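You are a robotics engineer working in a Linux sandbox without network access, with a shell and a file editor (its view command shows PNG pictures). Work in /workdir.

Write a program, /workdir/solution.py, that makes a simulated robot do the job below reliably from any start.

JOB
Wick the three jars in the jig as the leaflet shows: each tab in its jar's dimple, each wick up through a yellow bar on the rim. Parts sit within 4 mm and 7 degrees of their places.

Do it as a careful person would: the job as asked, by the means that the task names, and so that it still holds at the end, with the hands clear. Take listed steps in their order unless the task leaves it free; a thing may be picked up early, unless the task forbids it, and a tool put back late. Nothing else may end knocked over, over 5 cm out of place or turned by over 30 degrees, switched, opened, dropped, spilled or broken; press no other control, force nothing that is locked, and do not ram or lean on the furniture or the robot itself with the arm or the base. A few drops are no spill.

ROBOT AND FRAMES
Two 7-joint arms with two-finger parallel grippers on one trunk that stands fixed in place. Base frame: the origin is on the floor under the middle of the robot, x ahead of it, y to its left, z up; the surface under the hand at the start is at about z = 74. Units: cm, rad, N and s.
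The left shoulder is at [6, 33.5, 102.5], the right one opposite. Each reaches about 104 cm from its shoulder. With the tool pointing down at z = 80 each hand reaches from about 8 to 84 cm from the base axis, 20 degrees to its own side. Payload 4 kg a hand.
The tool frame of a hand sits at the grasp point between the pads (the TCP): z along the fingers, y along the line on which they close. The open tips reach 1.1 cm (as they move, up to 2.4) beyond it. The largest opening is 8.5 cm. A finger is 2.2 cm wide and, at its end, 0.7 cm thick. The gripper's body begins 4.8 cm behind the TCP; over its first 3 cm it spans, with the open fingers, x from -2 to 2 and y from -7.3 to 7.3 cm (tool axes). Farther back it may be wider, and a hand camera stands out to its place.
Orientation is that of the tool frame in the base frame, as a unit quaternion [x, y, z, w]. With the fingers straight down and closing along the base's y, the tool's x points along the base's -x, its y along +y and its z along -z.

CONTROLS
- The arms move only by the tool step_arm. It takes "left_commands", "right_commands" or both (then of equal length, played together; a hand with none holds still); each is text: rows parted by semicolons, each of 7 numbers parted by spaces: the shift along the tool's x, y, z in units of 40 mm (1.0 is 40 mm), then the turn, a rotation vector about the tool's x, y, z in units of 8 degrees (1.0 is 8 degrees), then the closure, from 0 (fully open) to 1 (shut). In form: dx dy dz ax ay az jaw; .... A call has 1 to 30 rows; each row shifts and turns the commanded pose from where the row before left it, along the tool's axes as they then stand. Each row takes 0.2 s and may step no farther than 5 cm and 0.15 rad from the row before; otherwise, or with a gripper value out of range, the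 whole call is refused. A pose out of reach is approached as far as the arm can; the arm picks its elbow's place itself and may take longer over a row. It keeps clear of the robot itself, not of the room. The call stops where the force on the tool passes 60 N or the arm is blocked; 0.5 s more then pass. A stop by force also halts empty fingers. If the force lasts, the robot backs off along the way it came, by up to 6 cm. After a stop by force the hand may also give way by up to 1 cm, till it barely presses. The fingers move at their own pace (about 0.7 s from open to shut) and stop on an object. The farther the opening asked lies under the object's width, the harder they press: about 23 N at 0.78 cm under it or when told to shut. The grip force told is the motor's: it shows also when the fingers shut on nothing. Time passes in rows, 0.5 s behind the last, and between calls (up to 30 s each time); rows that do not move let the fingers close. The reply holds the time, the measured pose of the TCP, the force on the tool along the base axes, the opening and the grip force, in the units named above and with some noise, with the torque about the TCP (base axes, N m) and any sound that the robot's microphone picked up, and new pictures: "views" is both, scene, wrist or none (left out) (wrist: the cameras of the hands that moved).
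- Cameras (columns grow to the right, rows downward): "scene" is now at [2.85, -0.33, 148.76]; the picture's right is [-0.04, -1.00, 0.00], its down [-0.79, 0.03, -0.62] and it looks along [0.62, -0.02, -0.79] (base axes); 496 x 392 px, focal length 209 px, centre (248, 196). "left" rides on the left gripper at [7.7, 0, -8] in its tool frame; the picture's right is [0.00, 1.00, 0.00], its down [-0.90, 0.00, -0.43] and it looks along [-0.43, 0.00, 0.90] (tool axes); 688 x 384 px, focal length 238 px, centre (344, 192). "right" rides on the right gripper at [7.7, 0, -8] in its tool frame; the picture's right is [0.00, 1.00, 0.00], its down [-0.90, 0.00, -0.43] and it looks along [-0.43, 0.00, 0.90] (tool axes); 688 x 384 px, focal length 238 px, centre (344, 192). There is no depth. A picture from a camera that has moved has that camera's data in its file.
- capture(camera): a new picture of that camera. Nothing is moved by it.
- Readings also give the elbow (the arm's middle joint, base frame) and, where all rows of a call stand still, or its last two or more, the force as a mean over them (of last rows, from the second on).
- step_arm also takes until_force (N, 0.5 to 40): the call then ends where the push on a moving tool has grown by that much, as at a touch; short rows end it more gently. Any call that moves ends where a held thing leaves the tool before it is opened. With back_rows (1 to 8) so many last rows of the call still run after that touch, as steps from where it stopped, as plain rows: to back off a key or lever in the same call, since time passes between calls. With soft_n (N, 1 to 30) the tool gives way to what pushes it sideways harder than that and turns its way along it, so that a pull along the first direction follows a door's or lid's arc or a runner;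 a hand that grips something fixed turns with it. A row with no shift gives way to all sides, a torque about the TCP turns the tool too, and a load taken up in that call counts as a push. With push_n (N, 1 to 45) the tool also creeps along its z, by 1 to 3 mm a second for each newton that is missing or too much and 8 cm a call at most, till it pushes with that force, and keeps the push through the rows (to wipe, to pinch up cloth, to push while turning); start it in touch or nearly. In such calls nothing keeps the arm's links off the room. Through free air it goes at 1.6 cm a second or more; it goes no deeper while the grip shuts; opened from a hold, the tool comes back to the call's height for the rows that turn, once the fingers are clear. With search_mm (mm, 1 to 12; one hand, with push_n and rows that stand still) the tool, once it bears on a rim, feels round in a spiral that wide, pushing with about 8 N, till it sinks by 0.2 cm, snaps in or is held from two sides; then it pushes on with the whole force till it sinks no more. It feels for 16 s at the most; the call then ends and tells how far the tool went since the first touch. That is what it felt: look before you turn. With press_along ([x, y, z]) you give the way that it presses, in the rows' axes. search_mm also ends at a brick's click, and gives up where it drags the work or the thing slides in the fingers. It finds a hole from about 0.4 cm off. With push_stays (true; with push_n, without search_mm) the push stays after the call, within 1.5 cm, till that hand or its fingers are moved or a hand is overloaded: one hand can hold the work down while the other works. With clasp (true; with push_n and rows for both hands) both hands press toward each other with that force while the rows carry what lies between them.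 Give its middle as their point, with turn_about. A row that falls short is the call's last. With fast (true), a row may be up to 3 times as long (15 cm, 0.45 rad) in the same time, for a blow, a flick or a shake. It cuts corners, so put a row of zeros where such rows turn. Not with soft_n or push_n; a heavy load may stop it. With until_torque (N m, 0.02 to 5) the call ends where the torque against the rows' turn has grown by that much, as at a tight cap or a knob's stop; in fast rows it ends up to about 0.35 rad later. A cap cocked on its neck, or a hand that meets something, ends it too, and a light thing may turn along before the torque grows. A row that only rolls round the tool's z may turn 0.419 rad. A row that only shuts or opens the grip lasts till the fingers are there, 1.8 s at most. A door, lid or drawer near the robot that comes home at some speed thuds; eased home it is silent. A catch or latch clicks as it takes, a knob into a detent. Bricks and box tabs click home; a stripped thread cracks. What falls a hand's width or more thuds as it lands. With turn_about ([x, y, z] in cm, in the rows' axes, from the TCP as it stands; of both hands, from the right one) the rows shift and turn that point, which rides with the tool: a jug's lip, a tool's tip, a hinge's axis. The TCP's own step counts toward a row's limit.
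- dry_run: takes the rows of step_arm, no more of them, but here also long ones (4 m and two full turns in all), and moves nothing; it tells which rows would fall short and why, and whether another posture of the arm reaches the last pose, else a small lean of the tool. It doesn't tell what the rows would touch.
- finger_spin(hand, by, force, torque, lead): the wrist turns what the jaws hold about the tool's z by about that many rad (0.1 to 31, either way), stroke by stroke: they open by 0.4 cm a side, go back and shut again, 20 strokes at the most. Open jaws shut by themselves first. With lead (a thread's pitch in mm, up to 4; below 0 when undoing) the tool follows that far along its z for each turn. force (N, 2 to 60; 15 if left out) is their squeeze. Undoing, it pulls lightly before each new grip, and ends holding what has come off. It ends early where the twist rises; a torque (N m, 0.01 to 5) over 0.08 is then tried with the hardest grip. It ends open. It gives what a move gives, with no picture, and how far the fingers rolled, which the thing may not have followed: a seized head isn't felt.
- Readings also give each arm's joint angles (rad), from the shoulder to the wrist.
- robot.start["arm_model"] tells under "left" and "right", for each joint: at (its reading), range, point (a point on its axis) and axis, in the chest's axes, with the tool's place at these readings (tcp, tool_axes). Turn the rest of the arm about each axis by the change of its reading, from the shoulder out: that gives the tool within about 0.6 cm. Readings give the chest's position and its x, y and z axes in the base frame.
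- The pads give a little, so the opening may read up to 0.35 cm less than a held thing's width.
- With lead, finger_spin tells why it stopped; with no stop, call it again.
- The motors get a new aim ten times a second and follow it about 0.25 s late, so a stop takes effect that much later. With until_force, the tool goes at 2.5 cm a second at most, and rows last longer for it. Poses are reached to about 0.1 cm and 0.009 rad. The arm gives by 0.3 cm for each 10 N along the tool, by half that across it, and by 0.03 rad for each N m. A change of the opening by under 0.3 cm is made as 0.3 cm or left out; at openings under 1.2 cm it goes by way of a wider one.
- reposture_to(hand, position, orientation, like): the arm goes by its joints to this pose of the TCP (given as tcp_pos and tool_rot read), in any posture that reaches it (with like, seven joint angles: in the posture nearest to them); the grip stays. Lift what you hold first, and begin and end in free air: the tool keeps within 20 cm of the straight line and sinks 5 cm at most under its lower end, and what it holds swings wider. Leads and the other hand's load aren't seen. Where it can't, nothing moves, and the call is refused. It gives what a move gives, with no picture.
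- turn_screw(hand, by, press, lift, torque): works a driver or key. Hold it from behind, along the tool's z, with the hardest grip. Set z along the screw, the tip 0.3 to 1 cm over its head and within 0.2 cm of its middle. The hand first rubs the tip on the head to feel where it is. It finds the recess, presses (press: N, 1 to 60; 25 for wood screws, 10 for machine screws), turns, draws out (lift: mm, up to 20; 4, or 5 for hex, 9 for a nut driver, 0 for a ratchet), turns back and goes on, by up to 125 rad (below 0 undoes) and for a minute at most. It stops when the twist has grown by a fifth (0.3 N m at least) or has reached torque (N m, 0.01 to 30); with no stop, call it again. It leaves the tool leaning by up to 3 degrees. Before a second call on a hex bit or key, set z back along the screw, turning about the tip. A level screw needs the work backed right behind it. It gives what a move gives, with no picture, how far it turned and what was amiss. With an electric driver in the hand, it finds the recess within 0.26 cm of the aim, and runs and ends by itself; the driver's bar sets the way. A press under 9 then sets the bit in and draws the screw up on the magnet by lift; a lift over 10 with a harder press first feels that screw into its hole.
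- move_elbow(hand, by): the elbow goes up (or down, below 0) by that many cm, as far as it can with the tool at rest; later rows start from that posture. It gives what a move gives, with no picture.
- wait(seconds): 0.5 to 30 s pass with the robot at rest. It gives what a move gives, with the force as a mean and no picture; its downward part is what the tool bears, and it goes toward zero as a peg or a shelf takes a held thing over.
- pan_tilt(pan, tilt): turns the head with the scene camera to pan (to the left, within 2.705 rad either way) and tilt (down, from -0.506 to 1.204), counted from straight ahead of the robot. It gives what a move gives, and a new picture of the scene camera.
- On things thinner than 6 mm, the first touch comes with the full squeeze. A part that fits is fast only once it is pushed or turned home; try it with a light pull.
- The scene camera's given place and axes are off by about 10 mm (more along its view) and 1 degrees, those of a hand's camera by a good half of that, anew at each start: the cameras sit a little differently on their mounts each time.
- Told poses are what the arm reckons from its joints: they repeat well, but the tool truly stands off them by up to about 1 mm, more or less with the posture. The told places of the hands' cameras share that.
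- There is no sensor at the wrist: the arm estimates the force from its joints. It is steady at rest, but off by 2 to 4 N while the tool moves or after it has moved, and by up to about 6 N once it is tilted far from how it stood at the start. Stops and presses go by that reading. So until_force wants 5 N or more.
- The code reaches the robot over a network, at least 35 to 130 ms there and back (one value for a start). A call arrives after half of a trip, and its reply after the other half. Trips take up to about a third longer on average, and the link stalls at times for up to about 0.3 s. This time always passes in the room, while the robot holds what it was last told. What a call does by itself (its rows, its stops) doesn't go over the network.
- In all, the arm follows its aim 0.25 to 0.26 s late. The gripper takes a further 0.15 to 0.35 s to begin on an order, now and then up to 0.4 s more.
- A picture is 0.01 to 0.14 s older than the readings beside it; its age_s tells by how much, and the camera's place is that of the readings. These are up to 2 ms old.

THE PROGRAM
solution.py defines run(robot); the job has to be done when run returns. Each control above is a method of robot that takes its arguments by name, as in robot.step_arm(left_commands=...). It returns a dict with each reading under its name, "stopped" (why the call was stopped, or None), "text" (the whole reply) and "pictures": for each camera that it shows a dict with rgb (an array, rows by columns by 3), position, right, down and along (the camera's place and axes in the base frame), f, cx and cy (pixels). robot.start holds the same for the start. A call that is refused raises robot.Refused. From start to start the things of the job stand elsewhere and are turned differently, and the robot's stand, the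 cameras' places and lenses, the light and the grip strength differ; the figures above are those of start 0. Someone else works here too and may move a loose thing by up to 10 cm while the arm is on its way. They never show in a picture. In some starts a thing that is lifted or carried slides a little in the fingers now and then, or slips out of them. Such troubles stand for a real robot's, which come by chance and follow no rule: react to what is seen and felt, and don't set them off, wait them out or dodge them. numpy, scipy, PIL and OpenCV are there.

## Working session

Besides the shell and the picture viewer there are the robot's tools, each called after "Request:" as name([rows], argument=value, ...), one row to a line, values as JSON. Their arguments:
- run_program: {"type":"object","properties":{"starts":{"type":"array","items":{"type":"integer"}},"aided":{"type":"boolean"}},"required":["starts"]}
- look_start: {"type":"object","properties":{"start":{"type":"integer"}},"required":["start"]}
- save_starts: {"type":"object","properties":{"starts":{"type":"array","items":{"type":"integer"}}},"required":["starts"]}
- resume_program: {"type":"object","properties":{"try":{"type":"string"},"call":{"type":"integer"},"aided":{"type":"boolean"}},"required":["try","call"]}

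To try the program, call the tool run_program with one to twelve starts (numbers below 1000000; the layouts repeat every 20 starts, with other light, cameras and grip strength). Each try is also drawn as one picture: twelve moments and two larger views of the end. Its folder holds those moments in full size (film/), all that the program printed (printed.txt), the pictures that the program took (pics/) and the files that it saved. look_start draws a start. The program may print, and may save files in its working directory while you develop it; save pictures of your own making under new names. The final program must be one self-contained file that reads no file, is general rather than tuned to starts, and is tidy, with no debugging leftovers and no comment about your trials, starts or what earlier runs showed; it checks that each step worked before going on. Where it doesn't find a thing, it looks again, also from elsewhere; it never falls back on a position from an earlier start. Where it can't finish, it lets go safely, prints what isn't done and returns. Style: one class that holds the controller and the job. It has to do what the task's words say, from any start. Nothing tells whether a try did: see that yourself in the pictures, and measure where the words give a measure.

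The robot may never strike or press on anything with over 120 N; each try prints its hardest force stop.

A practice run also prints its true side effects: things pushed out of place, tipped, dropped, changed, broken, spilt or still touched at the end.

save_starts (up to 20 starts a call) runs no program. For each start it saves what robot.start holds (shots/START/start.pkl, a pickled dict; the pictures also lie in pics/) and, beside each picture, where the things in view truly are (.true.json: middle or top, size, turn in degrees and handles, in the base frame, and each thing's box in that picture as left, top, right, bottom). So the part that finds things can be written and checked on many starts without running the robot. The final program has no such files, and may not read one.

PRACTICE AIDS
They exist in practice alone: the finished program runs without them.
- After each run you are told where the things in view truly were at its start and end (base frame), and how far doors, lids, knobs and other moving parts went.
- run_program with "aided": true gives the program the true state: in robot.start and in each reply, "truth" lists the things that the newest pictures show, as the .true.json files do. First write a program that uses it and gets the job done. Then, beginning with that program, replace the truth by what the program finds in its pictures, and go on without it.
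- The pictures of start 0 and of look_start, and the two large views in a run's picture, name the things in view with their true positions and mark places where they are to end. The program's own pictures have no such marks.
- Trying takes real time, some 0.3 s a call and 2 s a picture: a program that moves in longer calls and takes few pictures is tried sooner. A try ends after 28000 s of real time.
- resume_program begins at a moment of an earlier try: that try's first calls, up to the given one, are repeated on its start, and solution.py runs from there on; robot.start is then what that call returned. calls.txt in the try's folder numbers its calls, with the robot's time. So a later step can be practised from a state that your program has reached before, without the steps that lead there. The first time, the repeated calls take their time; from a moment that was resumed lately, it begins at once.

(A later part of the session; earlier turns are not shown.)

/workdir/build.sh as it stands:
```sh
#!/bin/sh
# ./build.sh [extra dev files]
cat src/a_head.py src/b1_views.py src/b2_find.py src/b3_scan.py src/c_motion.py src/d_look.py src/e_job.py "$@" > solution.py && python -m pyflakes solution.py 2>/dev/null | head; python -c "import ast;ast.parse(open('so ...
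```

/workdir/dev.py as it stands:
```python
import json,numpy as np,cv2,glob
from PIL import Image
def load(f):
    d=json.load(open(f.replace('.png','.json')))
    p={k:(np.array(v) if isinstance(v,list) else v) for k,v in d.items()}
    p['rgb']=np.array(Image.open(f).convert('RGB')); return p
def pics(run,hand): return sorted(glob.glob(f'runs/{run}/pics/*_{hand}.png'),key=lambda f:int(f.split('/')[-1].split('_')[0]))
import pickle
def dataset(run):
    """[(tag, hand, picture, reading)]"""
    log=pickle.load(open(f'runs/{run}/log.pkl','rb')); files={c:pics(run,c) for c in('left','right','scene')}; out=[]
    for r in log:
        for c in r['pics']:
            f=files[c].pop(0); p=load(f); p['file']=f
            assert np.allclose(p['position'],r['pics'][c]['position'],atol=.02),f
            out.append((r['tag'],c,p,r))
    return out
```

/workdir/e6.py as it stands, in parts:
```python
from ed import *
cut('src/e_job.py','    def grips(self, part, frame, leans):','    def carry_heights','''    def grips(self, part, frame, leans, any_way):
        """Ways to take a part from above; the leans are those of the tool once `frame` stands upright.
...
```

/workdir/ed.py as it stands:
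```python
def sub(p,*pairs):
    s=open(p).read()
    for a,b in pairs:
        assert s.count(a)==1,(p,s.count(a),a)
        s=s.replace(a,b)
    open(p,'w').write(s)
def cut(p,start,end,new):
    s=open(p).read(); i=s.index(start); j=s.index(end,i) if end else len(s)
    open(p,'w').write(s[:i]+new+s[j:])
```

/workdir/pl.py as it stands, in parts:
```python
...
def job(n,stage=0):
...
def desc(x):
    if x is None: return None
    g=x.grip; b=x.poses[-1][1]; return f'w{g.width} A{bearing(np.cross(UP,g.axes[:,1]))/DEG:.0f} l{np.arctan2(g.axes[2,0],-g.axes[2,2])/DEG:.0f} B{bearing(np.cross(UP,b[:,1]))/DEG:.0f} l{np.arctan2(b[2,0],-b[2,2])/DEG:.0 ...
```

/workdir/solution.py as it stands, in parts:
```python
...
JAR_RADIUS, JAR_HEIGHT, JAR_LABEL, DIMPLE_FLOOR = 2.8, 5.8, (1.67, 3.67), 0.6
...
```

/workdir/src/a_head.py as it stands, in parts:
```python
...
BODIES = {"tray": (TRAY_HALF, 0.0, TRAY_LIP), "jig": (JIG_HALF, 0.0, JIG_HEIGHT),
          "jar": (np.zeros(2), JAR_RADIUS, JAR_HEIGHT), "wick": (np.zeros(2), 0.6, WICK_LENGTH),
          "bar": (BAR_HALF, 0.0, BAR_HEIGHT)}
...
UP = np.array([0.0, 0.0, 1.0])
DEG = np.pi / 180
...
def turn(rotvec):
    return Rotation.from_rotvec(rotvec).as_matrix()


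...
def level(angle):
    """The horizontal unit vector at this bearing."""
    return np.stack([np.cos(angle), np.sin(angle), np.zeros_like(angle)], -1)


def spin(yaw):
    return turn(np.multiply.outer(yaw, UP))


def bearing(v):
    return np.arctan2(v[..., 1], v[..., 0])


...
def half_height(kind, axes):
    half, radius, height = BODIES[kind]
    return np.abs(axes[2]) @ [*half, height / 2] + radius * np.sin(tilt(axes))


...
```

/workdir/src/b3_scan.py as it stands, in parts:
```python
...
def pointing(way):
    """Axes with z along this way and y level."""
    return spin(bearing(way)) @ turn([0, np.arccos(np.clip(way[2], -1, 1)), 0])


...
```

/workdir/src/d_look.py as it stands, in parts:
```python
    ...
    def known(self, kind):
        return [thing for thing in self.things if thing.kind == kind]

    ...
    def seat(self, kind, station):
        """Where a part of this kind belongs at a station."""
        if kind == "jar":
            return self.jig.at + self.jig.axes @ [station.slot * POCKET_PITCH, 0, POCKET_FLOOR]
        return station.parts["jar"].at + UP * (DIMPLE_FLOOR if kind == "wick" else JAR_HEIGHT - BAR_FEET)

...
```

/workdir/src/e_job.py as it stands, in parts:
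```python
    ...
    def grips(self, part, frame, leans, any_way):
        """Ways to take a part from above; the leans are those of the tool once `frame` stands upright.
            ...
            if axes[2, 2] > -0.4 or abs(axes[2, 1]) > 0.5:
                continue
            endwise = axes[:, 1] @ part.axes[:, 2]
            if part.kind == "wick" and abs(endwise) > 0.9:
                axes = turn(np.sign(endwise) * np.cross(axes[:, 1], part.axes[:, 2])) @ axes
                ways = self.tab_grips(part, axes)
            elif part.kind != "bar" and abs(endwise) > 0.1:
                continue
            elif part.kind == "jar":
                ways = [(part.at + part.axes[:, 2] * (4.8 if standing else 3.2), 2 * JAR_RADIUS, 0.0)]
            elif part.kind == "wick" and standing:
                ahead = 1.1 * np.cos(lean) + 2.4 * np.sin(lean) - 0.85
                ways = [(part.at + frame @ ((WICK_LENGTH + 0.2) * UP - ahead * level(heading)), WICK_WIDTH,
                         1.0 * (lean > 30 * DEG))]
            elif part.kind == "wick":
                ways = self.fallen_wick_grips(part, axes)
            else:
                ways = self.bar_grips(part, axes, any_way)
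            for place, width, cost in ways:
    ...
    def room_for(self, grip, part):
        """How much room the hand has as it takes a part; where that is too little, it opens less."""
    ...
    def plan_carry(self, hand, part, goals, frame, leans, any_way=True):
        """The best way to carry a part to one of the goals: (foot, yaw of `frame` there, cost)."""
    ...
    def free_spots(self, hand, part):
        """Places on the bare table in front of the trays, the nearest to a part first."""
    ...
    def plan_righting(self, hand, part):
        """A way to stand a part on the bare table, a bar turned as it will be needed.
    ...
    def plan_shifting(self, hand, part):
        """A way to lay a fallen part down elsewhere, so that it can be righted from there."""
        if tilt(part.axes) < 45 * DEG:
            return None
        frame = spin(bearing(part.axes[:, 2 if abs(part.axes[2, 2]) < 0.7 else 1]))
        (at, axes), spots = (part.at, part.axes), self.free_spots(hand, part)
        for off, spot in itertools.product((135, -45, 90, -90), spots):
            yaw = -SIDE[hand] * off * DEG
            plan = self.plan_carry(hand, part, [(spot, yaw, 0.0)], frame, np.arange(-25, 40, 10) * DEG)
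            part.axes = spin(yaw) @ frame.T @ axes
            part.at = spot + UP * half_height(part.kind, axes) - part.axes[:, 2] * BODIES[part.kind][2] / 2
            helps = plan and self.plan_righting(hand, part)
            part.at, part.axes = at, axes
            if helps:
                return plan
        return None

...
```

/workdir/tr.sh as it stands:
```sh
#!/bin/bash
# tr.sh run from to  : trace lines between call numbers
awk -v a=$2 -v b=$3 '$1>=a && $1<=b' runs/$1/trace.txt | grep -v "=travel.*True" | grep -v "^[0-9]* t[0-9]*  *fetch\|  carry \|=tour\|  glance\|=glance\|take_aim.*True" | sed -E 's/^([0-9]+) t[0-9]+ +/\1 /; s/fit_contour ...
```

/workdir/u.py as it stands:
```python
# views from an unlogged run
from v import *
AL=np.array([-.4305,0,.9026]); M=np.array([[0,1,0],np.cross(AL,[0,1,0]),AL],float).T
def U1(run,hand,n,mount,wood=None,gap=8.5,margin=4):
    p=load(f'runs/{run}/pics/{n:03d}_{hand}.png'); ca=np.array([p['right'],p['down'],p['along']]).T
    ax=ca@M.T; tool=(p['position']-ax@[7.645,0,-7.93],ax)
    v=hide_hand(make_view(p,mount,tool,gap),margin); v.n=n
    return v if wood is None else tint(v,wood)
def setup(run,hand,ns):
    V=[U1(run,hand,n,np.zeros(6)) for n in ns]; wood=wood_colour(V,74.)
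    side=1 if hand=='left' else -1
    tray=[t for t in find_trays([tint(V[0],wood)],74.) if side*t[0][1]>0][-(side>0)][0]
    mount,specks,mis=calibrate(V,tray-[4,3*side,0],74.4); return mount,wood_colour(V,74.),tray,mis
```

```bash
cd /workdir; cat > t66.py <<'E'
# plans for a jar that leans in / lies across a pocket
from pl import *
import sys
rng=np.random.default_rng(int(sys.argv[1]))
C=[(5,2,105,10)]+[(int(rng.integers(20)),int(rng.integers(3)),t,int(rng.integers(360))) for t in (15,25,70,70,110,110,110)]
for n,k,t,yaw in C[int(sys.argv[1])>0:]:
    j=job(n); J=j.known('jar')
    order=sorted(j.stations,key=lambda s:-np.linalg.norm(j.seat('jar',s)-[62,35,74]))
    for s,p in zip(order[:k],J): p.at=j.seat('jar',s); s.parts['jar']=p
    p=J[k]; way=np.sin(t*DEG)*level(yaw*DEG)+np.cos(t*DEG)*UP; p.axes=pointing(way)
    mid=j.seat('jar',order[k])*[1,1,0]+UP*(78.7 if t>45 else 78.6)+level(yaw*DEG)*(.6 if t<90 else -.6); p.at=mid-2.9*way
    t0=time.time(); a=j.plan_righting('left',p); b=None if a else j.plan_shifting('left',p)
    print(n,k,mid.round(1),t,yaw,'R',desc(a),'S',desc(b),'%.0fs'%(time.time()-t0),flush=True)
E
cat > e1.py <<'E'
from ed import *
sub('src/e_job.py',
('''        frame = spin(bearing(part.axes[:, 2 if abs(part.axes[2, 2]) < 0.7 else 1]))
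''','''        frame = spin(bearing(part.axes[:, 2 if abs(part.axes[2, 2]) < 0.7 else 1]))
        if part.kind == "jar":
            frame = pointing(part.axes[:, 2]) @ turn([0, -np.pi / 2, 0])
'''),
('''            part.at = spot + UP * half_height(part.kind, axes) - part.axes[:, 2] * BODIES[part.kind][2] / 2
''','''            centre = spot + UP * half_height(part.kind, part.axes)
            part.at = centre - part.axes[:, 2] * BODIES[part.kind][2] / 2
'''))
E
python3 e1.py; (timeout 550 python3 t66.py 0 > o1.txt 2>&1 & timeout 550 python3 t66.py 1 > o2.txt 2>&1; wait); cat o1.txt o2.txt
```

```text
5 2 [66.9  4.6 78.7] 105 10 R None S None 2s
17 1 [62.8 14.3 78.6] 15 184 R w5.6 A-147 l12 B-150 l25 to[53. 24.] c0.6/1.3 S None 5s
5 0 [51.1  4.  78.6] 25 14 R w5.6 A14 l0 B3 l25 to[49. 16.] c0.4/1.5 S None 7s
1 0 [ 69.3 -13.8  78.7] 70 63 R None S None 2s
16 1 [57.5  2.2 78.7] 70 328 R None S w5.6 A-32 l5 B-135 l-15 to[45.  0.] c3.8/4.8 1s
10 1 [66.5  6.9 78.7] 110 349 R None S None 2s
14 1 [54.6 -0.9 78.7] 110 195 R None S None 2s
11 2 [72.1 13.8 78.7] 110 99 R None S None 2s
9 1 [61.  -0.2 78.6] 15 271 R w5.6 A-30 l17 B9 l25 to[53. 12.] c0.7/1.7 S None 7s
19 0 [47.5 -8.9 78.6] 25 51 R w5.6 A-129 l50 B180 l25 to[37.  0.] c0.4/1.1 S None 7s
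16 2 [53.2 10.7 78.7] 70 89 R w5.6 A-91 l55 B117 l-15 to[45.  0.] c3.3/6.3 S None 1s
6 2 [64.   9.1 78.7] 70 152 R None S w5.6 A-28 l-5 B45 l15 to[49. 12.] c2.1/3.4 1s
5 2 [67.5  4.1 78.7] 110 92 R None S None 2s
8 1 [54.5  9.7 78.7] 110 197 R None S None 2s
1 0 [ 68.7 -13.8  78.7] 110 311 R None S None 2s
```

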